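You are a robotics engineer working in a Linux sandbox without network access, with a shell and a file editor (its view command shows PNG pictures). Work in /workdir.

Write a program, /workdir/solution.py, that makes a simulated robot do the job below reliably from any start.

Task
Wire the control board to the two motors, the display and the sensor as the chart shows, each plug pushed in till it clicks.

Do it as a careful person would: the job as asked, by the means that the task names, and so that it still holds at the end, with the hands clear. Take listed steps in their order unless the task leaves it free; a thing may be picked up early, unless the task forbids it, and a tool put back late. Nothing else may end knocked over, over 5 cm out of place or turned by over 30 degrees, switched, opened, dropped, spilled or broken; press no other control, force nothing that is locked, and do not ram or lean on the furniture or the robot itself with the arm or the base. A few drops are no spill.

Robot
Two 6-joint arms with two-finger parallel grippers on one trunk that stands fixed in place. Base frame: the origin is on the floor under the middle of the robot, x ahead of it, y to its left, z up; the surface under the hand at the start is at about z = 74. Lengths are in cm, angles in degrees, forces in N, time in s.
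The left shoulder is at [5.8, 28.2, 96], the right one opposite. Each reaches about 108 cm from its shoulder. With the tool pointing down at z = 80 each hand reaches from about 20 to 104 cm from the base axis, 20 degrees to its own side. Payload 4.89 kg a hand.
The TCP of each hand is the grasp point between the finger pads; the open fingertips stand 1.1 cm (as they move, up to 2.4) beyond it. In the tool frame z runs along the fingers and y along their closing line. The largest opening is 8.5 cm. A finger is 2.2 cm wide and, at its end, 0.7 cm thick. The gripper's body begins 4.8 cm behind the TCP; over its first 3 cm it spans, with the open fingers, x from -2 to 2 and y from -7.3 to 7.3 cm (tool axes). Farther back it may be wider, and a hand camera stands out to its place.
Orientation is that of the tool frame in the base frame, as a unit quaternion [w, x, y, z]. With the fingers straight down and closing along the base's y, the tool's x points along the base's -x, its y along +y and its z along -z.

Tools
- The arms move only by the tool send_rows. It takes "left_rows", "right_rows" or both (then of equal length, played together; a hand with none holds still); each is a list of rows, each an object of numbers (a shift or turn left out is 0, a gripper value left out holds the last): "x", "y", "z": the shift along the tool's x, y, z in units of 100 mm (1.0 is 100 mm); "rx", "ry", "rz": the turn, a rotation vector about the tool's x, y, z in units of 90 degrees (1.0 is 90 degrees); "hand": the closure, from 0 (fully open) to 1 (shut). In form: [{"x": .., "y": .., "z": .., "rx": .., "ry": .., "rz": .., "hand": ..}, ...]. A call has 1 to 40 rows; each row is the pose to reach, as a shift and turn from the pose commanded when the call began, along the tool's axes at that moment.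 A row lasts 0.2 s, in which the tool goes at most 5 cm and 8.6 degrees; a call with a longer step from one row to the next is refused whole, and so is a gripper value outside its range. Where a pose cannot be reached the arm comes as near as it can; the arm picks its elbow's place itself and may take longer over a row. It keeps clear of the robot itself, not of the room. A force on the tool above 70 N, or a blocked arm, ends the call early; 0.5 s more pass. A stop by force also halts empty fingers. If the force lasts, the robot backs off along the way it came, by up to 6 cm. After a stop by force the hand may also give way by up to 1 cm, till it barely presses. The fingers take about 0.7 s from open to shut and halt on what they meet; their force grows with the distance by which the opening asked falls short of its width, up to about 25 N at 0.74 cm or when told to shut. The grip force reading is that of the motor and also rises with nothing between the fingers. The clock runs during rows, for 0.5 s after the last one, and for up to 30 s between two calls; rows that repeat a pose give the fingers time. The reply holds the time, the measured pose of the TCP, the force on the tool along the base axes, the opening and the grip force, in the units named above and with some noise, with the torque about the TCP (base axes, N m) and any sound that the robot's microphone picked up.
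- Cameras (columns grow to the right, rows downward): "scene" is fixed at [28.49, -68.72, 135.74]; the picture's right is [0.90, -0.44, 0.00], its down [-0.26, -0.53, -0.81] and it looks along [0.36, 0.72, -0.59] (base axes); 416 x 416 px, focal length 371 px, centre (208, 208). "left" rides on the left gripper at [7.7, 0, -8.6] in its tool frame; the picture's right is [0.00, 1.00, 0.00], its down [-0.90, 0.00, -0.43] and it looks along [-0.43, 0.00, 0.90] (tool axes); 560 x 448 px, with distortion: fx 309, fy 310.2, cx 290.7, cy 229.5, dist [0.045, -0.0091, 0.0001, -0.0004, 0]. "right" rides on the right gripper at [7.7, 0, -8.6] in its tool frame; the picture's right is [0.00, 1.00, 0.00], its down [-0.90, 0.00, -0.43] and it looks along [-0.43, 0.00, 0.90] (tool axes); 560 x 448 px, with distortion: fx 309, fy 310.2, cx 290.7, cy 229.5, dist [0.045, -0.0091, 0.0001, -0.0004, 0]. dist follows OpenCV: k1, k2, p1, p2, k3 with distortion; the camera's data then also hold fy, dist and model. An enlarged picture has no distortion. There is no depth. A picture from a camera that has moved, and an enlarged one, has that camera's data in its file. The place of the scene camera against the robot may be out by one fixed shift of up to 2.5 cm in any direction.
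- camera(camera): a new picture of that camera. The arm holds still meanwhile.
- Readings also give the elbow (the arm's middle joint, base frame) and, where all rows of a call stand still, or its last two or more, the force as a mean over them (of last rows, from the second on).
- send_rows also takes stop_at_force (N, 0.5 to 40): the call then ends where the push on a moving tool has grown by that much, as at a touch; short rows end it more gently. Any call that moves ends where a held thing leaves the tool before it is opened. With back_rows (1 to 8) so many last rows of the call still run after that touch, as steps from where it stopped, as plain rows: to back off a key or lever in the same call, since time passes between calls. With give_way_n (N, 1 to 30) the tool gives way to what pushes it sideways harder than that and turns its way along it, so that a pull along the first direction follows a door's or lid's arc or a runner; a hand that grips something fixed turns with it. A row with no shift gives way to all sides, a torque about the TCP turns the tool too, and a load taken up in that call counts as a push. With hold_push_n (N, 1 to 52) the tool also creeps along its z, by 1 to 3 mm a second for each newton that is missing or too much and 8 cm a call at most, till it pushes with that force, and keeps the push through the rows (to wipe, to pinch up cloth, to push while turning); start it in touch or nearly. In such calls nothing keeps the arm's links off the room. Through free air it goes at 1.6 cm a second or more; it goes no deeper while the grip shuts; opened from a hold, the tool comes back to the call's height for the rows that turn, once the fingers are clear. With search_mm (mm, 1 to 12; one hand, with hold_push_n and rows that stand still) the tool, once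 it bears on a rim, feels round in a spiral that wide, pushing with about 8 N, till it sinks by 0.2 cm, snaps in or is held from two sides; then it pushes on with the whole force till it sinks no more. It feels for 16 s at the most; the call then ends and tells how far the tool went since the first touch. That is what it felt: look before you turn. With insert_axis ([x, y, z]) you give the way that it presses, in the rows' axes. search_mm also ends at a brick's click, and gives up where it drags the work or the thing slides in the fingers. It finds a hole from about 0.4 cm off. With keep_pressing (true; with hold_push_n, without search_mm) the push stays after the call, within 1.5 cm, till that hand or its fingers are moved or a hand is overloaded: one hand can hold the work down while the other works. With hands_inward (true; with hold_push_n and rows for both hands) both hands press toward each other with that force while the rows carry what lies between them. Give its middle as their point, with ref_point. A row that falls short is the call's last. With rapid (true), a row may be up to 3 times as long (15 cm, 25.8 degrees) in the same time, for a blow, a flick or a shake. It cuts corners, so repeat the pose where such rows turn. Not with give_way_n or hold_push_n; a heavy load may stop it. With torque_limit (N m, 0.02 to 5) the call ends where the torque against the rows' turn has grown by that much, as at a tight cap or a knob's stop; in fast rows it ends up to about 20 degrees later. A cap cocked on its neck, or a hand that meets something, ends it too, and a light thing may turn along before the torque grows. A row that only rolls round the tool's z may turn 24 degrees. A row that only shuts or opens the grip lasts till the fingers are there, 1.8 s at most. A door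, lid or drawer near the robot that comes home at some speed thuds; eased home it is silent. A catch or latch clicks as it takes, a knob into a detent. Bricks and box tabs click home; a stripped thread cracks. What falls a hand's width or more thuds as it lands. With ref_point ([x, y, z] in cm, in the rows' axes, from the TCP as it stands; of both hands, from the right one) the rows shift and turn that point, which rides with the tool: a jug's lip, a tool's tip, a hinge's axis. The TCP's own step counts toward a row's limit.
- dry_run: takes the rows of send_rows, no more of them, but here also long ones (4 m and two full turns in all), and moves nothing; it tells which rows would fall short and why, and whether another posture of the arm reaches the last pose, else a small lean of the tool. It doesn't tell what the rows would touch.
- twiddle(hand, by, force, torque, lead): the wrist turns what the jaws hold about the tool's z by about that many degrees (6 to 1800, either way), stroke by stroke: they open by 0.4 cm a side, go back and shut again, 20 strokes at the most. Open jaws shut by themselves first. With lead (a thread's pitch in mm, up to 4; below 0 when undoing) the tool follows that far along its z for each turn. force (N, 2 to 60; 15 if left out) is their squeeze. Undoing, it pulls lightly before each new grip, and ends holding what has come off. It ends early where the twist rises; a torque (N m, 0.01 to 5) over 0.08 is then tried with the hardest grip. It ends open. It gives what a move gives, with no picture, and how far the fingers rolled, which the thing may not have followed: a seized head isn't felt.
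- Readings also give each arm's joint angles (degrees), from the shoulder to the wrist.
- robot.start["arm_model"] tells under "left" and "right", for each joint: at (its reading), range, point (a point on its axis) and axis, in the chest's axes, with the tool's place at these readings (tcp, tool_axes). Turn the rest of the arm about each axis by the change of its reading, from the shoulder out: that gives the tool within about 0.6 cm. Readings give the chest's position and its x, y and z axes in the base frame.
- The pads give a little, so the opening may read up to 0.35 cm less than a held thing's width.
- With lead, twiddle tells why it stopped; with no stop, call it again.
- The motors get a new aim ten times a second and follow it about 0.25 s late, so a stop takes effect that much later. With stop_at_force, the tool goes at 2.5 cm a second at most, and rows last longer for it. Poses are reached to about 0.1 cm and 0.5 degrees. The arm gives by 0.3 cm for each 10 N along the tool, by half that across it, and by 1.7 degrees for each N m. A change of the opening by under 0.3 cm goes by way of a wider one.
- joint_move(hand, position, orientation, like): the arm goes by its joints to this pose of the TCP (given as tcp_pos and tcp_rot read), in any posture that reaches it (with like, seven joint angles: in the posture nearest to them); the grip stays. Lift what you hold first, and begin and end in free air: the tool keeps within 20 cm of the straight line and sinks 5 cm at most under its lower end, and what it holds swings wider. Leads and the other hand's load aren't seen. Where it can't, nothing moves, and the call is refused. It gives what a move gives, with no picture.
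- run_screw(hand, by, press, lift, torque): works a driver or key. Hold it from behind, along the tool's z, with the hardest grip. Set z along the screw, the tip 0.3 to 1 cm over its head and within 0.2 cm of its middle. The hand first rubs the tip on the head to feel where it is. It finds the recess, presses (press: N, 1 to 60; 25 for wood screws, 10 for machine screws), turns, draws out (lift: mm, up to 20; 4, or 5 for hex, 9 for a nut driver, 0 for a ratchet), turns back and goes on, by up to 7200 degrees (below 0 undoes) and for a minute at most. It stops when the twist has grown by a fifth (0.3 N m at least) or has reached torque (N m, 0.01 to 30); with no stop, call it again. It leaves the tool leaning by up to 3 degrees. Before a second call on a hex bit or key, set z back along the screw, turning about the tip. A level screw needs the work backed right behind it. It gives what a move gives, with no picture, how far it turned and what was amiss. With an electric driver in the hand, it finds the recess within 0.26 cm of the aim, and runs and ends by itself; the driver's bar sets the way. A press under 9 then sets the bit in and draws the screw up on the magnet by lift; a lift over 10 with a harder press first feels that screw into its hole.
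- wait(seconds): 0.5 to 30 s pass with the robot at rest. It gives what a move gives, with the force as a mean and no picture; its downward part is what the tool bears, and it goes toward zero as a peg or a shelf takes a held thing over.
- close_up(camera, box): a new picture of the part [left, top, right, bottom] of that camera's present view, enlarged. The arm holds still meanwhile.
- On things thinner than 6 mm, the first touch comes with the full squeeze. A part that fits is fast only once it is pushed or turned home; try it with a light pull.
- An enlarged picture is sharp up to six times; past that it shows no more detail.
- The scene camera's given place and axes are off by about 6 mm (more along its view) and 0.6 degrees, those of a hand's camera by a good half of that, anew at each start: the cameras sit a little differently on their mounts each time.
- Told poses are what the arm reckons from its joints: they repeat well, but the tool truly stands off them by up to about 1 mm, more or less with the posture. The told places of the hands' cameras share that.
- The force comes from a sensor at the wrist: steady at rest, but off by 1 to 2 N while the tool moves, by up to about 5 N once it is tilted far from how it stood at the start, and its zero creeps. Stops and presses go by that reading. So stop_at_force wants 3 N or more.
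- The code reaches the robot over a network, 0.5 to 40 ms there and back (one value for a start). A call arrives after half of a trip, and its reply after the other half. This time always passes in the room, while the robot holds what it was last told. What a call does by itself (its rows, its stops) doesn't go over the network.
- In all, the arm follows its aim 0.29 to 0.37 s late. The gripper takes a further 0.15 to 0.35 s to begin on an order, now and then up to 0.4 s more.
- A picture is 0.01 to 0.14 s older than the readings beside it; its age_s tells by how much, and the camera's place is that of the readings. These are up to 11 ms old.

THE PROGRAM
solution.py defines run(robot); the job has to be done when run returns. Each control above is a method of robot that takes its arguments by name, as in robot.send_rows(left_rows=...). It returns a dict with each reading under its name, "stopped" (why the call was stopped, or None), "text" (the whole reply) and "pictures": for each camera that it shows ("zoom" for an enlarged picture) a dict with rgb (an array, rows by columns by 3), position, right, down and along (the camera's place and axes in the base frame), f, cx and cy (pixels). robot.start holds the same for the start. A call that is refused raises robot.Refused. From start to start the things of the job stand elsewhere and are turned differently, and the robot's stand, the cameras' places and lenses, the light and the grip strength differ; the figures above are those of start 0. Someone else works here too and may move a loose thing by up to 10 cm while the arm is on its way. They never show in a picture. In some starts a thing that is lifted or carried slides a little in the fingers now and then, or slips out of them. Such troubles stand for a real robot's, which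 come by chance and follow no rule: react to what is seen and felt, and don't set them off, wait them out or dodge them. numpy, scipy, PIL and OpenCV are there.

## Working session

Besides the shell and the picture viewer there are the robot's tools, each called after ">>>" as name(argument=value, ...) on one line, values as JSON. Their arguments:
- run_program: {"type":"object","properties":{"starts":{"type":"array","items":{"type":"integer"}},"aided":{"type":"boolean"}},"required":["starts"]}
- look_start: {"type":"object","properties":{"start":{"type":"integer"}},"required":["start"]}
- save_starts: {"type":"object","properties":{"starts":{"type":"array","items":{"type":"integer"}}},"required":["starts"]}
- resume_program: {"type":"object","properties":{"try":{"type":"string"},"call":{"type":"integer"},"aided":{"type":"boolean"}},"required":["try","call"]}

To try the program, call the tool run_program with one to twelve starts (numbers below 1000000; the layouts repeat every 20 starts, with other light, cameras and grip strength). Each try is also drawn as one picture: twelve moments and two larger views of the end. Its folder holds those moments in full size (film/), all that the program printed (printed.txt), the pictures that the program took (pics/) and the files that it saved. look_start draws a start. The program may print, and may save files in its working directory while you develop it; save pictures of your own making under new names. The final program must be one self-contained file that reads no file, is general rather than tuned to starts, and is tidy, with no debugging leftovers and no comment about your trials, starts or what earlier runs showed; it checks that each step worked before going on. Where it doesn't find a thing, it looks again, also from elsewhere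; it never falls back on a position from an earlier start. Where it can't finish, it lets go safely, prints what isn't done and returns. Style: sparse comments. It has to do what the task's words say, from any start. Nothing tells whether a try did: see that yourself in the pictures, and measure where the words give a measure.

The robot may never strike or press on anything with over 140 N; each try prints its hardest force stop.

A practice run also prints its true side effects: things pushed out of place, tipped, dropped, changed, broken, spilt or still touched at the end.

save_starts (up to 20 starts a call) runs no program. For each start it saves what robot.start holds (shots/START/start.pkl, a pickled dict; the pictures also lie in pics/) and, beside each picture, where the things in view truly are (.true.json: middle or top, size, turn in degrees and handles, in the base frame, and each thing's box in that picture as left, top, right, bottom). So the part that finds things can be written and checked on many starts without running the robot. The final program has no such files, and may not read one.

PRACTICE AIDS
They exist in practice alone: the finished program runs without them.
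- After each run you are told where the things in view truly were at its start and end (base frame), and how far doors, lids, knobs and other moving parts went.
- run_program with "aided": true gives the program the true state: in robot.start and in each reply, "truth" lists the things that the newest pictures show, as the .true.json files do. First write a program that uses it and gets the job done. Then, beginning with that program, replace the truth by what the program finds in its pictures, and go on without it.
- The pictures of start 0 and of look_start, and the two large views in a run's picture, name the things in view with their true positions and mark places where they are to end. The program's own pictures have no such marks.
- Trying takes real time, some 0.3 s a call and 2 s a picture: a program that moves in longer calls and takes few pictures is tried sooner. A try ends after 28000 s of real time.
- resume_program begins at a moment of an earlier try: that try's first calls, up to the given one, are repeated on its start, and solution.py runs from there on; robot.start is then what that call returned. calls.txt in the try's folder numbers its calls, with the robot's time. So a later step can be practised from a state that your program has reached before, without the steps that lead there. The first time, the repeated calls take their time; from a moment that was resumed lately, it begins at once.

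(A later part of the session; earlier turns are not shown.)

```bash
cd /workdir && cat src/a_base.py src/e_motion.py dev/hooks.py dev/faults.py
```

```text
"""Wire the control board to its four devices as the wiring chart shows.

Lengths are in cm and angles in degrees. Once the sockets are found, all work is done in the
bench frame: x = 0 is the sockets' face, y = 0 the middle of the board, z = 0 the bench top.
"""
import collections
import itertools
import math

import cv2
import numpy as np
from scipy import ndimage, sparse
from scipy.optimize import least_squares, linear_sum_assignment
from scipy.sparse.csgraph import dijkstra
from scipy.spatial.distance import cdist
from scipy.spatial.transform import Rotation

X, Y, Z = np.eye(3)
COLOURS = ("red", "yellow", "blue", "black")

# The sockets and their housings.
BENCH_HEIGHT = 74.0
SOCKET_HEIGHT = 2.6
HOLE = np.array([1.26, 0.86])
BOARD_PITCH = 4.2
LABEL = np.array([1.5, 0.0, 1.9])

# A plug along its axis, from its middle: back, front, half width, half height.
BODY = (-1.55, 1.05, 0.85, 0.7)
NOSE = (1.05, 2.35, 0.6, 0.4)
PLUG_AXIS = BODY[3]
TAIL = -2.8

# The hand.
CAMERA = np.array([7.7, 0.0, -8.6])
FINGERTIP = 2.39
OPEN, AJAR, NARROW, SHUT = 0.0, 0.68, 0.8, 1.0
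STIFFNESS = 31.0
REACH = 88.0
YAW_LIMIT = 120.0

# How a plug is held and where loose leads are laid.
GRIP_BACK = 0.65
GRIP_HEIGHT = FINGERTIP + 0.45
CARRY_HEIGHT = GRIP_HEIGHT + 5.5
SAFE_HEIGHT = FINGERTIP + 5.2
HOVER_HEIGHT = 12.0
CARRY_X, PARK_X = -13.0, -9.0
LANE_GAP, LANE_WIDTH, LANE_LIMIT = 5.5, 10.0, 54.0


class Setback(Exception):
    """A step did not work."""


class Jam(Setback):
    """A plug could not be gripped where it lies."""


def turn(yaw=0.0, pitch=0.0, roll=0.0):
    """Rotation by yaw about z, nose-up pitch and roll about x."""
    return Rotation.from_euler("ZYX", [yaw, -pitch, roll], degrees=True).as_matrix()


def attitude(yaw=0.0, pitch=0.0, roll=0.0):
    """Tool axes with the fingers down and the camera on the side away from yaw."""
    return turn(yaw, pitch, roll) @ np.diag([-1.0, 1.0, -1.0])


def pose(point, yaw=0.0, pitch=0.0, roll=0.0):
    return np.array([*point, yaw, pitch, roll], float)


def look_at(target, distance, slant, off, yaw=0.0, roll=0.0):
    """Pose from which the camera sees the target at that slant, off degrees ahead of the fingers."""
    axes = attitude(yaw, slant - off, roll)
    ray = axes @ [-math.sin(math.radians(off)), 0, math.cos(math.radians(off))]
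    return pose(target - distance * ray - axes @ CAMERA, yaw, slant - off, roll)


def wrap(angle):
    return (angle + 180.0) % 360.0 - 180.0


# ---------------------------------------------------------------- pictures

class View:
    """A hand camera's picture in the bench frame, corrected by the error of the camera's mount."""

    def __init__(self, picture, frame, mount, opening, tool):
        self.rgb = np.asarray(picture["rgb"], np.float32)
        self.height, self.width = self.rgb.shape[:2]
        self.focal = np.array([picture["f"], picture.get("fy") or picture["f"]], float)
        self.centre = np.array([picture["cx"], picture["cy"]], float) - 0.5
        self.dist = np.zeros(5) if picture.get("dist") is None else np.asarray(picture["dist"], float)
        u, _, vt = np.linalg.svd(np.column_stack([picture[k] for k in ("right", "down", "along")]))
        self.told = frame.point(picture["position"]), frame.axes.T @ u @ vt
        self.opening, self.tool = opening, tool
        self.remount(mount)

    def remount(self, mount):
        origin, axes = self.told
        self.origin = origin + axes @ mount[:3]
        self.axes = axes @ Rotation.from_rotvec(mount[3:], degrees=True).as_matrix()

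    def distort(self, xy):
        k1, k2, p1, p2, k3 = self.dist
        x, y = xy[..., 0], xy[..., 1]
        r2 = np.minimum(x * x + y * y, 3.0)
        gain = 1 + r2 * (k1 + r2 * (k2 + r2 * k3))
        return np.stack([x * gain + 2 * p1 * x * y + p2 * (r2 + 2 * x * x),
                         y * gain + p1 * (r2 + 2 * y * y) + 2 * p2 * x * y], -1)

    def project(self, points):
        local = (np.asarray(points, float) - self.origin) @ self.axes
        return self.distort(local[..., :2] / np.maximum(local[..., 2:], 1e-3)) * self.focal + self.centre

    def rays(self, pixels):
        seen = (np.asarray(pixels, float) - self.centre) / self.focal
        xy = seen.copy()
        for _ in range(6):
            xy += seen - self.distort(xy)
        return np.concatenate([xy, np.ones_like(xy[..., :1])], -1) @ self.axes.T

    def at_height(self, pixels, z):
        rays = self.rays(pixels)
        return self.origin + rays * ((z - self.origin[2]) / rays[..., 2:])

    def shows(self, points):
        """Whether the points are in the picture and clear of the fingers."""
        uv = self.project(points)
        inside = ((uv >= 0) & (uv <= [self.width - 1, self.height - 1])).all(-1)
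        local = (np.asarray(points, float) - self.origin) @ self.tool
        depth = np.maximum(local[..., 2], 1e-3)
        behind = -local[..., 0] / depth < 0.52 + 0.0016 * self.opening ** 2
        between = np.abs(local[..., 1]) / depth < (self.opening - 1.4) / 22
        return inside & (behind | between)

    def scale(self, point):
        """Pixels per cm at that point."""
        return self.focal[0] / ((np.asarray(point, float) - self.origin) @ self.axes[:, 2])

    def colours(self, points):
        return sample(self.rgb, self.project(points))

    def rectify(self, corner, across, down, size, step):
        """The picture resampled on a plane, and which of it is really seen."""
        a, b = np.meshgrid(*(np.arange(round(n / step)) * step for n in size))
        points = corner + a[..., None] * across + b[..., None] * down
        return self.colours(points), self.shows(points)


def sample(image, pixels):
    uv = np.asarray(pixels, np.float32)
    return cv2.remap(image, uv[..., 0], uv[..., 1], cv2.INTER_LINEAR, borderMode=cv2.BORDER_REPLICATE)


def ramp(value, low, high):
    return np.clip((value - low) / (high - low), 0, 1)


def tints(image, white, ground=1.0):
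    """How strongly each pixel has each lead's colour, against a pale ground."""
    r, g, b = np.moveaxis(image / np.float32(white), -1, 0)
    top = np.maximum(np.maximum(r, g), np.maximum(b, 0.35))
    chroma = np.ptp([r, g, b], axis=0)
    return {"red": (r - np.maximum(g, b)) / top * ramp(g - b, 0.3, 0.15),
            "yellow": (np.minimum(r, g) - b) / top,
            "blue": (b - r) / top,
            "black": (0.92 - (r + g + b) / 3 / ground) * ramp(chroma, 0.24, 0.12)}


def glare_gain(white):
    """By how much an overexposed picture's tints have to be raised."""
    return 1 + 1.5 * ramp(np.min(white), 235, 252)


def crossing(line, level):
    """Where the line first rises above the level, in samples, or None."""
    k = int(np.argmax(line > level))
    return k - (line[k] - level) / (line[k] - line[k - 1]) if k else None


# ---------------------------------------------------------------- arms

class Frame:
    """Where the bench frame lies in the robot's base frame."""

    def __init__(self, origin, axes):
        self.origin, self.axes = origin, axes

    def point(self, in_base):
        return (np.asarray(in_base, float) - self.origin) @ self.axes

    def along(self, run):
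        """The frame that is set square to the board's run of sockets."""
        step = np.polyfit(np.arange(len(run)), run, 1)[0]
        origin = self.origin + self.axes @ (run.mean(0) - SOCKET_HEIGHT * Z)
        return Frame(origin, self.axes @ turn(math.degrees(math.atan2(-step[0], step[1]))))


def rotation(quaternion):
    return Rotation.from_quat(np.roll(quaternion, -1)).as_matrix()


class Arm:
    def __init__(self, side, start):
        self.side, self.sign = side, 1 if side == "left" else -1
        self.root = np.add(start["chest position"], start["arm_model"][side]["point"][0])
        self.mount = np.zeros(6)
        tool = Frame(np.array(start[side + "_tcp_pos"]), rotation(start[side + "_tcp_rot"]))
        self.lens = View(start["pictures"][side], tool, self.mount, 0.0, np.eye(3))
        self.pose = np.zeros(6)
        self.force = np.zeros(3)
        self.opening = 0.0


class Rig:
    """The two arms and their cameras, in the bench frame."""

    def __init__(self, robot):
        self.robot = robot
        self.arms = [Arm(side, robot.start) for side in ("left", "right")]
        self.frame = Frame(BENCH_HEIGHT * Z, np.eye(3))
        self.read(robot.start)

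    def read(self, reply):
        self.reply = reply
        for arm in self.arms:
            axes = self.frame.axes.T @ rotation(reply[arm.side + "_tcp_rot"]) @ attitude()
            yaw, dip, roll = Rotation.from_matrix(axes).as_euler("ZYX", degrees=True)
            arm.pose = pose(self.frame.point(reply[arm.side + "_tcp_pos"]), yaw, -dip, roll)
            arm.force = np.asarray(reply[arm.side + "_force"], float) @ self.frame.axes
            arm.opening = reply[arm.side + "_opening"]

    def reframe(self, frame):
        self.frame = frame
        self.read(self.reply)

    def other(self, arm):
        return self.arms[arm is self.arms[0]]

    def stretch(self, arm, point):
        """How far the arm has to reach out for that point."""
        return np.linalg.norm((self.frame.point(arm.root) - point)[:2])

    def play(self, paths, hand=None, step=4.0, settle=2, **options):
        """Take the arms through their poses; returns why they were stopped, if they were."""
        tracks = {}
        for arm, path in paths.items():
            tracks[arm] = []
            for a, b in zip([arm.pose, *path], path):
                count = max(np.linalg.norm(b[:3] - a[:3]) / step, np.linalg.norm(b[3:] - a[3:]) / 6.5, 1)
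                tracks[arm] += list(np.linspace(a, b, math.ceil(count) + 1)[1:])
        length = max(map(len, tracks.values())) + settle
        starts = {arm: arm.pose for arm in paths}
        for first in range(0, length, 40):
            rows = {}
            for arm, track in tracks.items():
                poses = [track[min(k, len(track) - 1)] for k in range(first, min(first + 40, length))]
                rows[arm.side + "_rows"] = [self.row(starts[arm], p, hand) for p in poses]
                starts[arm] = poses[-1]
            self.read(self.robot.send_rows(**rows, **options))
            if self.reply["stopped"]:
                break
        return self.reply["stopped"]

    @staticmethod
    def row(start, goal, hand):
        axes = attitude(*start[3:])
        shift = (goal[:3] - start[:3]) @ axes / 10
        spin = Rotation.from_matrix(axes.T @ attitude(*goal[3:])).as_rotvec(degrees=True) / 90
        row = dict(zip(("x", "y", "z", "rx", "ry", "rz"), np.r_[shift, spin].tolist()))
        return row if hand is None else {**row, "hand": hand}

    def go(self, paths, **options):
        """Like play, but the arms have to arrive."""
        stopped = self.play(paths, **options)
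        if stopped:
            raise Setback(stopped)
        for arm, path in paths.items():
            miss = np.abs(arm.pose - path[-1])
            if miss[:3].max() > 1.5 or miss[3:].max() > 5:
                raise Setback(f"the {arm.side} hand fell short")

    def grip(self, arm, hand):
        self.play({arm: [arm.pose]}, hand=hand, settle=3)

    def view(self, arm, picture):
        return View(picture, self.frame, arm.mount, arm.opening, attitude(*arm.pose[3:]))

    def look(self, arm):
        return self.view(arm, self.robot.camera(camera=arm.side)["pictures"][arm.side])

    def zoom(self, arm, points):
        """An enlarged picture that takes in the points."""
        arm.lens.remount(arm.mount)
        pixels = arm.lens.project((points - arm.pose[:3]) @ attitude(*arm.pose[3:]))
        size = np.array([arm.lens.width, arm.lens.height])
        half = size / 2 * np.clip((np.ptp(pixels, axis=0) / size).max(), 1 / 6, 1)
        middle = np.clip((pixels.min(0) + pixels.max(0)) / 2, half, size - half)
        box = np.round(np.r_[middle - half, middle + half]).tolist()
        return self.view(arm, self.robot.close_up(camera=arm.side, box=box)["pictures"]["zoom"])




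# ======== development hooks ========
import pickle, time, traceback, builtins, inspect as _inspect
np.set_printoptions(precision=2, suppress=True, linewidth=200)
LOG, NOTE = [], {}
DEV = open("dev.txt", "w")
def print(*a):
    builtins.print(*a, file=DEV); DEV.flush()
    if str(a[0]).startswith(("Not done", "All plugs", "real", "Traceback", "Setback")): builtins.print(*a)
def hook(owner, name):
    def deco(f):
        old = getattr(owner, name) if owner else globals()[name]
        new = lambda *a, **k: f(old, *a, **k)
        setattr(owner, name, new) if owner else globals().__setitem__(name, new)
    return deco
@hook(Rig, "view")
def _(old, self, arm, picture):
    tag = [f.function for f in _inspect.stack()[3:6] if not f.function.startswith("<")][0]
    pic = dict(picture); pic["rgb"] = cv2.imencode(".png", np.asarray(pic["rgb"]))[1]
    LOG.append(dict(tag=tag, side=arm.side, pic=pic, frame=(self.frame.origin, self.frame.axes), mount=arm.mount, opening=arm.opening,
                    pose=arm.pose.copy(), t=self.reply["time_s"], truth=self.reply.get("truth"), note=dict(NOTE)))
    return old(self, arm, picture)
@hook(Rig, "play")
def _(old, self, paths, **k):
    r = old(self, paths, **k)
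    h = self.reply.get("heard")
    arm = list(paths)[0]
    if "hold_push_n" in k: print("   search", r, h)
    if (r or h) and k.get("stop_at_force", 0) < 10: print("   [t=%.0f stopped: %s heard: %s z %.2f F %s op %.2f]" % (self.reply["time_s"], str(r)[:90], h, arm.pose[2], arm.force.round(1), arm.opening))
    return r
@hook(Hands, "line_up")
def _(old, self, arm, colour, socket, held):
    NOTE.update(colour=colour, socket=socket, held=held)
    return old(self, arm, colour, socket, held)
@hook(None, "plug_in_hand")
def _(old, *a):
    r = old(*a); print("   in hand #%d" % (len(LOG) - 1), r); return r
@hook(None, "socket_sideways")
def _(old, *a):
    r = old(*a)
    if r is None or abs(r) > 0.08: print("   aside", r)
    return r
@hook(Hands, "press")
def _(old, self, arm, x):
    r = old(self, arm, x); print("   press %.2f" % (arm.pose[0] - x), arm.force.round(1), r); return r
@hook(Hands, "take")
def _(old, self, arm, plug):
    try: return old(self, arm, plug)
    finally:
        if abs(arm.opening - 1.7) > 0.06: print("   take: opening %.2f z %.2f" % (arm.opening, arm.pose[2]))
for _n in ("tug", "tip_over", "push_home"):
    @hook(Hands, _n)
    def _(old, self, *a, _n=_n):
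        print("  ", _n, *[x for x in a if not isinstance(x, Arm)]); return old(self, *a)
@hook(Job, "survey")
def _(old, self, attempt):
    NOTE.update(wiring=self.wiring, seated=set(self.seated))
    r = old(self, attempt)
    print("t=%.0f #%d" % (self.rig.reply["time_s"], len(LOG) - 2), " ".join("%s(%.0f,%.0f,%.0f|%.2f)" % (p.colour[:3], *p.centre[:2], p.heading, p.score) for c in self.loose for p in self.loose[c]), "" if r else "INCOMPLETE")
    return r
@hook(Job, "inspect")
def _(old, self, attempt):
    NOTE["seen"] = []
    r = old(self, attempt)
    print("t=%.0f #%d inspect" % (self.rig.reply["time_s"], len(LOG) - 2), " ".join(NOTE["seen"]), list(r))
    return r
@hook(None, "standing_out")
def _(old, view, colour, socket):
    p = old(view, colour, socket)
    if p is not None: NOTE["seen"].append("%s%+.0f[%.2f]" % (colour[:3], socket[1], p))
    return p
@hook(Job, "tangles")
def _(old, self):
    r = old(self)
    for o in r:
        if o: print("   over:", [(k, len(h := list(g)), round(h[0].depth), h[0].under.colour, int(h[0].traps)) for k, g in itertools.groupby(o, key=lambda q: q.top.colour)])
    return r
@hook(Job, "move")
def _(old, self, plug, goal, heading=0.0, end=None):
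    print("   next:", plug.colour, plug.centre[:2].round(), "->", goal[:2].round(1), round(heading), end or "")
    return old(self, plug, goal, heading, end)
@hook(None, "read_chart")
def _(old, rig, sockets):
    print("frame", rig.frame.origin, "yaw %.2f" % math.degrees(math.asin(rig.frame.axes[1, 0])), [a.mount for a in rig.arms]); print(sockets.T[:2])
    NOTE.update(sockets=sockets)
    w = old(rig, sockets)
    print({c: v[:, 1].round(1).tolist() for c, v in w.items()})
    return w
@hook(None, "run")
def _(old, robot):
    t0 = time.time()
    try:
        old(robot)
    except Exception:
        print(traceback.format_exc())
    print("real %.0f s" % (time.time() - t0))
    pickle.dump(LOG, open("log.pkl", "wb"))
_hooked = run
def run(robot):
    _hooked(robot)

COUNT = collections.Counter()
RNG = np.random.default_rng()
@hook(Hands, "carry")
def _(old, self, arm, goal):
    COUNT["carry"] += 1
    if COUNT["carry"] % 4 == 2 and COUNT["carry"] < 24:
        f = RNG.uniform(0.15, 1.0)
        mid = arm.pose + f * (goal - arm.pose)
        old(self, arm, mid)
        roll = RNG.choice([0, 0, 60, -60]) if mid[0] < -6 else 0
        print("   FAULT drop at", mid.round(), roll)
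        if roll:
            self.rig.play({arm: [pose((*mid[:2], GRIP_HEIGHT + 2.5), mid[3], 0, roll)]})
        self.rig.grip(arm, AJAR)
        if roll:
            self.rig.play({arm: [pose((*mid[:2], CARRY_HEIGHT), mid[3], 0, roll), pose((*mid[:2], CARRY_HEIGHT), mid[3])]})
        self.rig.play({arm: [arm.pose]}, hand=SHUT, settle=0)
        raise Setback("FAULT")
    return old(self, arm, goal)
@hook(Hands, "press")
def _(old, self, arm, x):
    COUNT["press"] += 1
    if COUNT["press"] in (2, 5):
        d = 0.8 if COUNT["press"] == 2 else RNG.uniform(0.15, 0.6)
        print("   FAULT half in", d)
        self.rig.play({arm: [np.r_[x + d, arm.pose[1:]]]}, step=0.14, stop_at_force=12)
        return True
    return old(self, arm, x)
```

```bash
cd /workdir && cat src/d_plugs.py src/b_sockets.py src/c_chart.py
```

```text
# ---------------------------------------------------------------- plugs

Plug = collections.namedtuple("Plug", "colour centre heading score")
Overpass = collections.namedtuple("Overpass", "depth top under traps")


def ahead(plug, along, aside=0.0):
    """The point that far along a plug's axis from its middle, and that far to its left."""
    return plug.centre + turn(plug.heading) @ [along, aside, 0]


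def seated_plug(colour, socket):
    return Plug(colour, socket - BODY[1] * X, 0.0, 1.0)


def block(part):
    back, front, wide, high = part
    return np.array(list(itertools.product((back, front), (-wide, wide), (-high, high))))


def bench_edge(view):
    """The x of the bench's near edge: the first step in brightness that runs right across the view."""
    step, first = 0.2, -18.0
    image, shown = view.rectify(np.array([first, view.origin[1] - 20, 0]), Y, -X, (40, 25), step)
    image = cv2.blur(image, (9, 1))
    change = np.abs(image[3:] - image[:-3]).max(-1) / np.median(image[:3])
    edge = (np.median(change, axis=1) > 0.035) | (shown[3:].mean(1) < 0.5)
    return first - step * (np.argmax(edge) + 2 if edge.any() else len(image))


class Plan:
    """A view laid flat on the level of a plug's axis; rows run along x and columns along y."""

    STEP = 0.1
    RADIUS = 36

    def __init__(self, view, low, high, z=PLUG_AXIS):
        self.view, self.corner = view, np.array([*low, z], float)
        image, shown = view.rectify(self.corner, Y, X, np.subtract(high, low)[::-1], self.STEP)
        x = low[0] + self.STEP * np.arange(len(image))[:, None]
        usable = shown & (x < 0.3)
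        if np.count_nonzero(usable) < 100:
            raise Setback("the bench is out of view")
        white = np.median(image[usable], axis=0) + 1
        image = cv2.GaussianBlur(image, (0, 0), 0.7)
        brightness = np.uint8(np.where(usable, image.mean(-1), white.mean() - 1))
        ground = (cv2.medianBlur(brightness, 61) + 1.0) / white.mean()
        gain = usable * glare_gain(white)
        self.tints = {colour: np.float32(tint * gain) for colour, tint in tints(image, white, ground).items()}
        self.pale = np.float32(ramp((image / white).min(-1) / ground, 1.0, 1.15) * usable)

    def cell(self, point):
        """Row and column at which a point shows."""
        eye = self.view.origin
        flat = eye + (point - eye) * (self.corner[2] - eye[2]) / (point[..., 2:] - eye[2])
        return (flat - self.corner)[..., :2] / self.STEP

    def outline(self, part, centre, heading):
        """What a part of a plug covers as the camera sees it, in a square round the plug's middle."""
        cells = self.cell(centre + block(part) @ turn(heading).T) - self.cell(centre)
        fine = np.zeros((3 * (2 * self.RADIUS + 1),) * 2, np.uint8)
        cv2.fillConvexPoly(fine, cv2.convexHull(np.int32(np.round(3 * (cells[:, ::-1] + self.RADIUS) + 1))), 255)
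        return cv2.resize(fine, None, fx=1 / 3, fy=1 / 3, interpolation=cv2.INTER_AREA) / np.float32(255)

    def patch(self, layer, centre, radius):
        return cv2.getRectSubPix(layer, (2 * radius + 1,) * 2, tuple(self.cell(centre)[::-1]))

    def fit(self, colour, centre, headings, reach):
        """The plug that best fits the colour round the centre, within reach cells and at one of the headings."""
        strength = max(np.median(self.patch(self.tints[colour], centre, 5)), 0.22)
        tint = 2 * ramp(self.patch(self.tints[colour], centre, self.RADIUS + reach) / strength, 0.25, 0.7) - 1
        pale = self.patch(self.pale, centre, self.RADIUS + reach)
        maps = []
        for heading in headings:
            body, nose, tail, relief = (self.outline(part, centre, heading) for part in (
                np.subtract(BODY, (-0.04, 0.04, 0.04, 0.04)), NOSE, (-3.3, BODY[0], 0.15, 0.05), (-2.6, 0, 0.5, 0.4)))
            nose *= 1 - body
            rim = cv2.dilate(body, np.ones((9, 9))) * (1 - body) * (1 - nose) * (1 - relief)
            weights = body + 2 * tail * (1 - body) - nose - rim
            maps.append(cv2.matchTemplate(np.float32(tint), weights / np.abs(weights).sum(), cv2.TM_CCORR)
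                        + cv2.matchTemplate(pale, 0.12 * nose / max(nose.sum(), 1), cv2.TM_CCORR))
        maps = np.array(maps)
        best = headings[maps.max((1, 2)).argmax()]
        weight = np.maximum(maps - maps.max() + 0.02, 0) * (np.abs(wrap(headings - best)) < 15)[:, None, None]
        shift = (np.array(ndimage.center_of_mass(weight.sum(0))) - reach) * self.STEP
        heading = best + np.average(wrap(headings - best), weights=weight.sum((1, 2)))
        return Plug(colour, centre + np.r_[shift, 0], wrap(heading), float(maps.max()))

    def erase(self, plug):
        cells = self.cell(plug.centre + block(np.add(BODY, (-0.4, 0.1, 0.1, 0.1))) @ turn(plug.heading).T)
        cv2.fillConvexPoly(self.tints[plug.colour], cv2.convexHull(np.int32(cells[:, ::-1])), 0)

    def plugs(self, colour, least=0.55):
        """The plugs of that colour that lie on the bench, best first."""
        tint, found = self.tints[colour], []
        solid = cv2.erode(tint, cv2.getStructuringElement(cv2.MORPH_ELLIPSE, (9, 9)))
        merit = cv2.GaussianBlur(solid, (0, 0), 3.0) - 0.8 * cv2.blur(solid, (51, 51))
        for _ in range(5):
            row, col = np.unravel_index(merit.argmax(), merit.shape)
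            if merit[row, col] < 0.12 or solid[row, col] < 0.18:
                break
            cv2.circle(merit, (int(col), int(row)), 14, 0, -1)
            plug = self.fit(colour, self.corner + self.STEP * np.array([row, col, 0]), np.arange(0.0, 360, 12), 9)
            plug = self.fit(colour, plug.centre, plug.heading + np.arange(-12.0, 13, 3), 4)
            extent = plug.centre + block((-3, 1.5, 1, 0.7)) @ turn(plug.heading).T
            if plug.score > least and self.view.shows(extent).all():
                found.append(plug)
                self.erase(plug)
        return distinct(found)

    def tint_along(self, colour, points):
        return np.maximum(sample(self.tints[colour], self.cell(points)[None, :, ::-1])[0], 0)

    def follow(self, plug, length):
        """A point on a plug's cable, so many cm behind its tail, and the cable's heading there."""
        point, heading = ahead(plug, TAIL), plug.heading
        for _ in range(length):
            headings = heading + np.arange(-30, 31, 3)
            points = point - np.array([turn(h) @ X for h in headings])
            best = ndimage.gaussian_filter1d(self.tint_along(plug.colour, points), 2).argmax()
            point, heading = points[best], headings[best]
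        return point, heading

    def trace(self, ends):
        """Points along a lead, from the front of one of its plugs to the front of the other."""
        colour = ends[0].colour
        strength = max(self.tint_along(colour, np.array([ahead(plug, -0.5) for plug in ends])).max(), 0.2)
        cost = np.exp(-7 * np.clip(self.tints[colour] / strength, 0, 0.9)) + 0.005
        cost[0] = 0.05  # a loop may hang over the bench's edge
        nodes = np.arange(cost.size).reshape(cost.shape)
        steps = ((nodes[1:], nodes[:-1], 1), (nodes[:, 1:], nodes[:, :-1], 1),
                 (nodes[1:, 1:], nodes[:-1, :-1], 1.41), (nodes[1:, :-1], nodes[:-1, 1:], 1.41))
        a, b, length = np.hstack([[a.ravel(), b.ravel(), np.full(a.size, n)] for a, b, n in steps])
        a, b = a.astype(int), b.astype(int)
        graph = sparse.csr_matrix(((cost.flat[a] + cost.flat[b]) * length, (a, b)), (cost.size,) * 2)
        first, last = (np.ravel_multi_index(tuple(np.int32(self.cell(ahead(plug, TAIL)))), cost.shape, "clip")
                       for plug in ends)
        previous = dijkstra(graph, False, last, return_predecessors=True)[1]
        way = [first]
        while way[-1] != last:
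            way.append(previous[way[-1]])
        cable = self.corner + self.STEP * np.column_stack([*np.unravel_index(way, cost.shape), np.zeros(len(way))])
        bodies = [np.linspace(ahead(plug, BODY[1] - 0.3), ahead(plug, TAIL), 35) for plug in ends]
        return np.vstack([bodies[0], cable, bodies[1][::-1]])


def distinct(plugs, apart=1.3):
    kept = []
    for plug in sorted(plugs, key=lambda p: -p.score):
        if all(np.linalg.norm(plug.centre - k.centre) > apart for k in kept):
            kept.append(plug)
    return kept


def standing_out(view, colour, socket):
    """How far a plug of that colour stands proud of the socket, seen from above; None if none is in it."""
    step, home = 0.05, BODY[0] - BODY[1]
    along, side = home + np.arange(-64, 14) * step, np.arange(-24, 25) * step
    grid = socket + along[:, None, None] * X + side[:, None] * Y
    level, top = (cv2.GaussianBlur(view.colours(grid + z * Z), (0, 0), 1.0) for z in (0, BODY[3]))
    white = np.percentile(level, 80, axis=(0, 1)) + 1
    tint = tints(level, white)[colour] * glare_gain(white)
    relief = tint[:, np.abs(side) < 0.3].max(1) - tint[:, np.abs(side) > 0.75].mean(1)
    corners = np.stack([top[:, np.abs(side - y) < 0.16].mean(1) for y in (-0.6, 0.6)], 1) / white
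    backs = np.arange(32, len(along) - 4)
    edge = np.abs(corners[backs + 3] - corners[backs - 3]).max(2).mean(1)
    back = backs[edge.argmax()]
    gap = home - along[back]
    return gap if gap < 1.0 and edge.max() > 0.08 and relief[back - 30:back - 6].min() > 0.25 else None


def overpasses(plan, leads):
    """Where one of two leads lies on the other, those nearest to the plugs first."""
    ways = [plan.trace(ends) for ends in leads]
    colours = [ends[0].colour for ends in leads]
    strengths = [max(np.median(plan.tint_along(c, way)), 0.1) for c, way in zip(colours, ways)]
    found = []
    for top, under in ((0, 1), (1, 0)):
        hidden, cover = (plan.tint_along(colours[k], ways[under]) / strengths[k] for k in (under, top))
        gaps = cdist(ways[under], ways[top])
        loop = np.vstack([ways[top], ways[top][[-1, 0]] * (0, 1, 1) + 5 * X])[:, :2].astype(np.float32)
        inside = sum(cv2.pointPolygonTest(loop, tuple(ahead(plug, NOSE[1])[:2]), False) > 0 for plug in leads[under])
        on_bench = ways[under][:, 0] > plan.corner[0] + 0.6
        for i in np.flatnonzero((cover - hidden > 0.25) & (cover > 0.5) & (gaps.min(1) < 0.4) & on_bench):
            j = gaps[i].argmin()
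            to_ends = np.array([[j, gaps.shape[1] - j], [i, gaps.shape[0] - i]]) * plan.STEP
            found.append(Overpass(to_ends.min(1).sum(), leads[top][to_ends[0].argmin()],
                                  leads[under][to_ends[1].argmin()], inside == 1 or to_ends[1].min() < 5))
    return sorted(found, key=lambda overpass: overpass.depth)


def plug_in_hand(view, colour, centre):
    """How far the held plug is shifted forward and up from the centre, and pitched; None if it is not seen."""
    sight = centre - view.origin
    distance, step = math.hypot(sight[0], sight[2]), 0.01
    upward = np.array([-sight[2], 0, sight[0]]) / distance
    along, side = np.arange(-280, 340) * step, np.linspace(-0.7, 0.7, 29)
    image = view.colours(centre + along[:, None, None] * upward + side[:, None] * Y)
    image = cv2.GaussianBlur(image, (0, 0), 1.0)
    tint = tints(image, np.percentile(view.rgb, 90, axis=(0, 1)) + 1)[colour]
    middle, flanks = tint[:, np.abs(side) < 0.36].mean(1), tint[:, np.abs(side) > 0.52].mean(1)
    strength = np.median(middle[230:330])
    front, back = crossing(-middle[280:], -0.5 * strength), crossing(-flanks[280::-1], -0.5 * strength)
    if strength < 0.2 or front is None or back is None:
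        return None
    seen = {(BODY[1] - 0.04, BODY[3] - 0.04): front, (BODY[0] + 0.04, 0.04 - BODY[3]): -back}
    nose = image[290 + int(front):, np.abs(side) < 0.36].mean((1, 2))
    tip = crossing(-nose, -0.7 * np.median(nose[:20])) if len(nose) > 20 else None
    if tip is not None:
        seen[NOSE[1] - 0.05, NOSE[3] - 0.05] = 10 + int(front) + tip
    edges = np.array([(x, 0, z) for x, z in seen])

    def misfit(x):
        rays = sight + x[0] * X + x[1] * Z + edges @ turn(0, x[2]).T
        shown_at = rays @ upward * distance ** 2 / (rays @ (sight * [1, 0, 1]))
        return np.r_[(shown_at - step * np.array(list(seen.values()))) / 0.03, x / [0.2, 0.15, 6.0]]

    return least_squares(misfit, np.zeros(3)).x


def socket_sideways(view, socket):
    """How far to the left of its reckoned place the top of the socket shows, or None."""
    step, half = 0.02, 1.2
    image, _ = view.rectify(socket - half * Y + 0.3 * Z, Y, -Z, (2 * half, 0.16), step)
    ends = dark_run(image.mean((0, 2)), round(half / step), round(HOLE[0] / step))
    return np.mean(ends) * step - half if ends else None


# ---------------------------------------------------------------- sockets

def dark_holes(view):
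    """Points at the sockets' height where the picture has a dark patch of a socket's shape."""
    image = cv2.GaussianBlur(view.rgb.mean(-1), (0, 0), 0.6)
    span = int(1.3 * view.focal[0] / (view.origin[2] - SOCKET_HEIGHT)) | 1
    depth = 1 - image / np.maximum(cv2.morphologyEx(image, cv2.MORPH_CLOSE, np.ones((span, span))), 1)
    labels, _ = ndimage.label(depth > 0.3)
    ring = np.array([[(0, y, z) for y in (-1.3, 0, 1.3) for z in (-1.2, 0, 1.0) if y or z]])
    found = []
    for index, box in enumerate(ndimage.find_objects(labels), 1):
        patch = np.where(labels[box] == index, depth[box], 0)
        if np.count_nonzero(patch) < 8:
            continue
        deep = np.percentile(patch[patch > 0], 85)
        weight = ramp(patch / deep, 0.55, 0.85)
        rows, cols = np.nonzero(weight > 0.3)
        middle = np.array(ndimage.center_of_mass(weight))[::-1] + [box[1].start, box[0].start]
        if deep < 0.38 or len(rows) < 6 or view.rays(middle)[2] > -0.2:
            continue
        centre = view.at_height(middle, SOCKET_HEIGHT)
        a, b = view.project([centre + HOLE[0] * Y, centre + HOLE[1] * Z]) - middle
        wanted = (np.outer(a, a) + np.outer(b, b)) / 12 + np.eye(2) / 4
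        spread = np.cov(cols, rows, bias=True) + np.eye(2) / 3
        ratios = np.sqrt(np.linalg.eigvals(np.linalg.solve(wanted, spread)).real)
        solid = len(rows) / (12 * math.sqrt(np.linalg.det(spread - np.eye(2) / 4)))
        around = sample(image, view.project(centre + ring))
        if (0.62 < ratios.min() and ratios.max() < 1.35 and solid > 0.88
                and around.min() > 0.75 * np.median(around) and view.shows(centre + ring).all()):
            found.append(centre)
    return np.array(found).reshape(-1, 3)


def board_run(points):
    """The board's five evenly spaced sockets among the points, from right to left, or None."""
    best, least = None, 0.5
        if abs(np.linalg.norm(b - a) - 4 * BOARD_PITCH) < 1.2 and b[1] - a[1] > 3.5 * BOARD_PITCH:
            run = np.linspace(a, b, 5)
            miss = np.linalg.norm(run[:, None] - points, axis=2).min(1).max()
            if miss < least:
                best, least = run, miss
    return best


def dark_run(profile, middle, size):
    """Both ends of a dark stretch, about size samples long, round the middle of a profile."""
    dark = np.median(profile[middle - size // 5:middle + size // 5])
    outward = [line[:size // 2 + 18] for line in (profile[middle::-1], profile[middle:])]
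    light = min(line[size // 4:].max() for line in outward)
    ends = [crossing(line, dark + 0.4 * (light - dark)) for line in outward]
    if None in ends or dark > 0.8 * light or abs(sum(ends) / size - 1) > 0.3:
        return None
    return middle - ends[0], middle + ends[1]


def hole_middle(view, guess, reach):
    """Pixel of the middle of the socket within reach of the guess, or None."""
    step, half = 0.02, HOLE / 2 + reach + 0.4
    corner = guess + half[0] * Y + half[1] * Z
    image, shown = view.rectify(corner, -Y, -Z, 2 * half, step)
    image = cv2.GaussianBlur(image.mean(-1), (0, 0), 1.0)
    w, h = np.round(HOLE / step).astype(int)
    rim = np.min([np.roll(cv2.blur(image, size), sign * (across // 2 + 8), axis) for sign in (-1, 1)
                  for size, across, axis in (((7, h), w, 1), ((w, 7), h, 0))], 0)
    score = (rim - cv2.blur(image, (w - 8, h - 8))) / (rim + 5)
    n = int(reach / step)
    top, left = np.array(image.shape) // 2 - n
    window = score[top:top + 2 * n + 1, left:left + 2 * n + 1]
    row, col = np.array(np.unravel_index(window.argmax(), window.shape)) + [top, left]
    if window.max() < 0.22 or not shown[row - h // 2 - 8:row + h // 2 + 9, col - w // 2 - 8:col + w // 2 + 9].all():
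        return None
    across = dark_run(image[row - h // 4:row + h // 4].mean(0), col, w)
    down = dark_run(image[:, col - w // 4:col + w // 4].mean(1), row, h)
    return view.project(corner - step * (np.mean(across) * Y + np.mean(down) * Z)) if across and down else None


def merge(points, radius, least=1):
    """Middles of the clusters that hold at least so many points, from right to left."""
    groups = []
    for point in points:
        group = next((g for g in groups if np.linalg.norm(np.mean(g, 0) - point) < radius), None)
        if group is None:
            groups.append([point])
        else:
            group.append(point)
    middles = [np.median(g, 0) for g in groups if len(g) >= least]
    return np.array(sorted(middles, key=lambda p: p[1])).reshape(-1, 3)


def calibrate(views):
    """The error of a camera's mount and the sockets' places, from several views of the sockets."""
    points = np.vstack([dark_holes(view) for view in views])
    sockets = merge(points[np.abs(points[:, 0]) < 3.0 + 0.05 * np.abs(points[:, 1])], 2.0, 2)
    mount = np.zeros(6)
    for reach in (1.0, 0.4):
        sights = [[(view, pixel) for view in views if (pixel := hole_middle(view, socket, reach)) is not None]
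                  for socket in sockets]
        sockets = sockets[[len(s) >= 3 for s in sights]]
        sights = [s for s in sights if len(s) >= 3]
        if sum(map(len, sights)) < 14:
            raise Setback("too few sockets in view")

        def misfit(x):
            for view in views:
                view.remount(x[:6])
            errors = [(view.project(point) - pixel) / view.scale(point) / 0.02
                      for point, seen in zip(x[6:].reshape(-1, 3), sights) for view, pixel in seen]
            return np.concatenate(errors + [x[:3] / 0.4, x[3:6] / 0.5])

        fit = least_squares(misfit, np.r_[mount, sockets.ravel()], loss="soft_l1", max_nfev=60).x
        errors = np.split(np.abs(misfit(fit)[:-6]), 2 * np.cumsum([len(s) for s in sights])[:-1])
        mount, sockets = fit[:6], fit[6:].reshape(-1, 3)
    return mount, sockets[[np.median(e) < 2.0 for e in errors]]


# ---------------------------------------------------------------- chart

BAR = 150


def label_print(view, socket, half_width):
    """The writing on the housing above a socket, cut close, or None."""
    step, half_height = 0.025, 0.75
    corner = socket + LABEL + half_height * X + half_width * Y
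    image, shown = view.rectify(corner, -Y, -X, (2 * half_width, 2 * half_height), step)
    image = cv2.GaussianBlur(image.mean(-1), (0, 0), 1.0)
    paper, ink = np.percentile(image, [75, 2])
    rows, cols = np.nonzero(image < (paper + ink) / 2)
    if not shown.all() or ink > 0.9 * paper or len(rows) < 200:
        return None
    return image[max(rows.min() - 4, 0):rows.max() + 5, max(cols.min() - 4, 0):cols.max() + 5]


def chart_bars(image, shown, step):
    """The two ends of the bar of each colour in an upright picture of the chart, or None."""
    masks = tints(image, np.percentile(image[shown], 75, axis=0))
    kernel = np.ones((round(0.3 / step) | 1, round(1.0 / step) | 1), np.uint8)
    options = []
    for colour in COLOURS:
        labels, _ = ndimage.label(cv2.morphologyEx(np.uint8((masks[colour] > 0.25) & shown), cv2.MORPH_OPEN, kernel))
        options.append([])
        for index, box in enumerate(ndimage.find_objects(labels), 1):
            rows, cols = np.nonzero(labels[box] == index)
            if 7 < np.ptp(cols) * step < 22 and np.ptp(rows) < 0.3 * np.ptp(cols):
                ends = np.array([cols.min(), cols.max()])
                heights = np.polyval(np.polyfit(cols, rows, 1), ends)
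                options[-1].append(np.column_stack([ends + box[1].start, heights + box[0].start]))
    bars = min(map(np.array, itertools.product(*options)), key=lambda b: b[:, :, 0].std(0).sum(), default=None)
    return bars if bars is not None and bars[:, :, 0].std(0).max() * step < 2.0 else None


def chart_strips(view, centre, lean):
    """The writing beyond both ends of each colour's bar, in the order of COLOURS, or None."""
    step, down = 0.08, -turn(0, 90 - lean)[:, 0]
    image, shown = view.rectify(centre + 38 * Y - 19 * down, -Y, down, (76, 38), step)
    bars = chart_bars(image, shown, step)
    if bars is None:
        return None
    strips = []
    for bar, end in itertools.product(bars, (0, 1)):
        along = (bar[1] - bar[0]) / BAR
        upright = np.array([np.polyfit(bars[:, end, 1], bars[:, end, 0], 1)[0], 1.0]) * np.linalg.norm(along)
        a, b = np.meshgrid(np.arange(1.4 * BAR) - (0 if end else 1.4 * BAR), np.arange(-0.2 * BAR, 0.2 * BAR))
        strips.append(sample(image.mean(-1), bar[end] + a[..., None] * along + b[..., None] * upright))
    return strips


def likeness(strips, writing):
    """How well the writing, at any size, matches a part of each strip."""
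    height = len(strips[0])
    sheet, best = np.vstack(strips + strips[:1]), np.zeros(len(strips))
    for width, squash in itertools.product(np.geomspace(0.38 * BAR, 1.25 * BAR, 56), (0.88, 1.0, 1.12)):
        size = round(width), round(width * squash * writing.shape[0] / writing.shape[1])
        if size[1] < 0.85 * height:
            pattern = cv2.GaussianBlur(cv2.resize(writing, size, interpolation=cv2.INTER_AREA), (0, 0), 0.7)
            scores = cv2.matchTemplate(sheet, pattern, cv2.TM_CCOEFF_NORMED).max(1)
            best = np.maximum(best, scores[:height * len(strips)].reshape(-1, height)[:, :height - size[1]].max(1))
    return best


def match_labels(strips, labels):
    """For each colour the two sockets whose labels the chart names, or None if that is in doubt."""
    scores = np.column_stack([np.zeros(len(strips)) if w is None else likeness(strips, w) for w in labels])
    rows, cols = linear_sum_assignment(-scores)
    chosen = scores[rows, cols]
    if len(rows) < len(strips) or chosen.min() < 0.7 or (chosen < scores.max(1) - 0.01).any():
        return None
    return {colour: sorted(pair) for colour, pair in zip(COLOURS, cols.reshape(-1, 2).tolist())}
```

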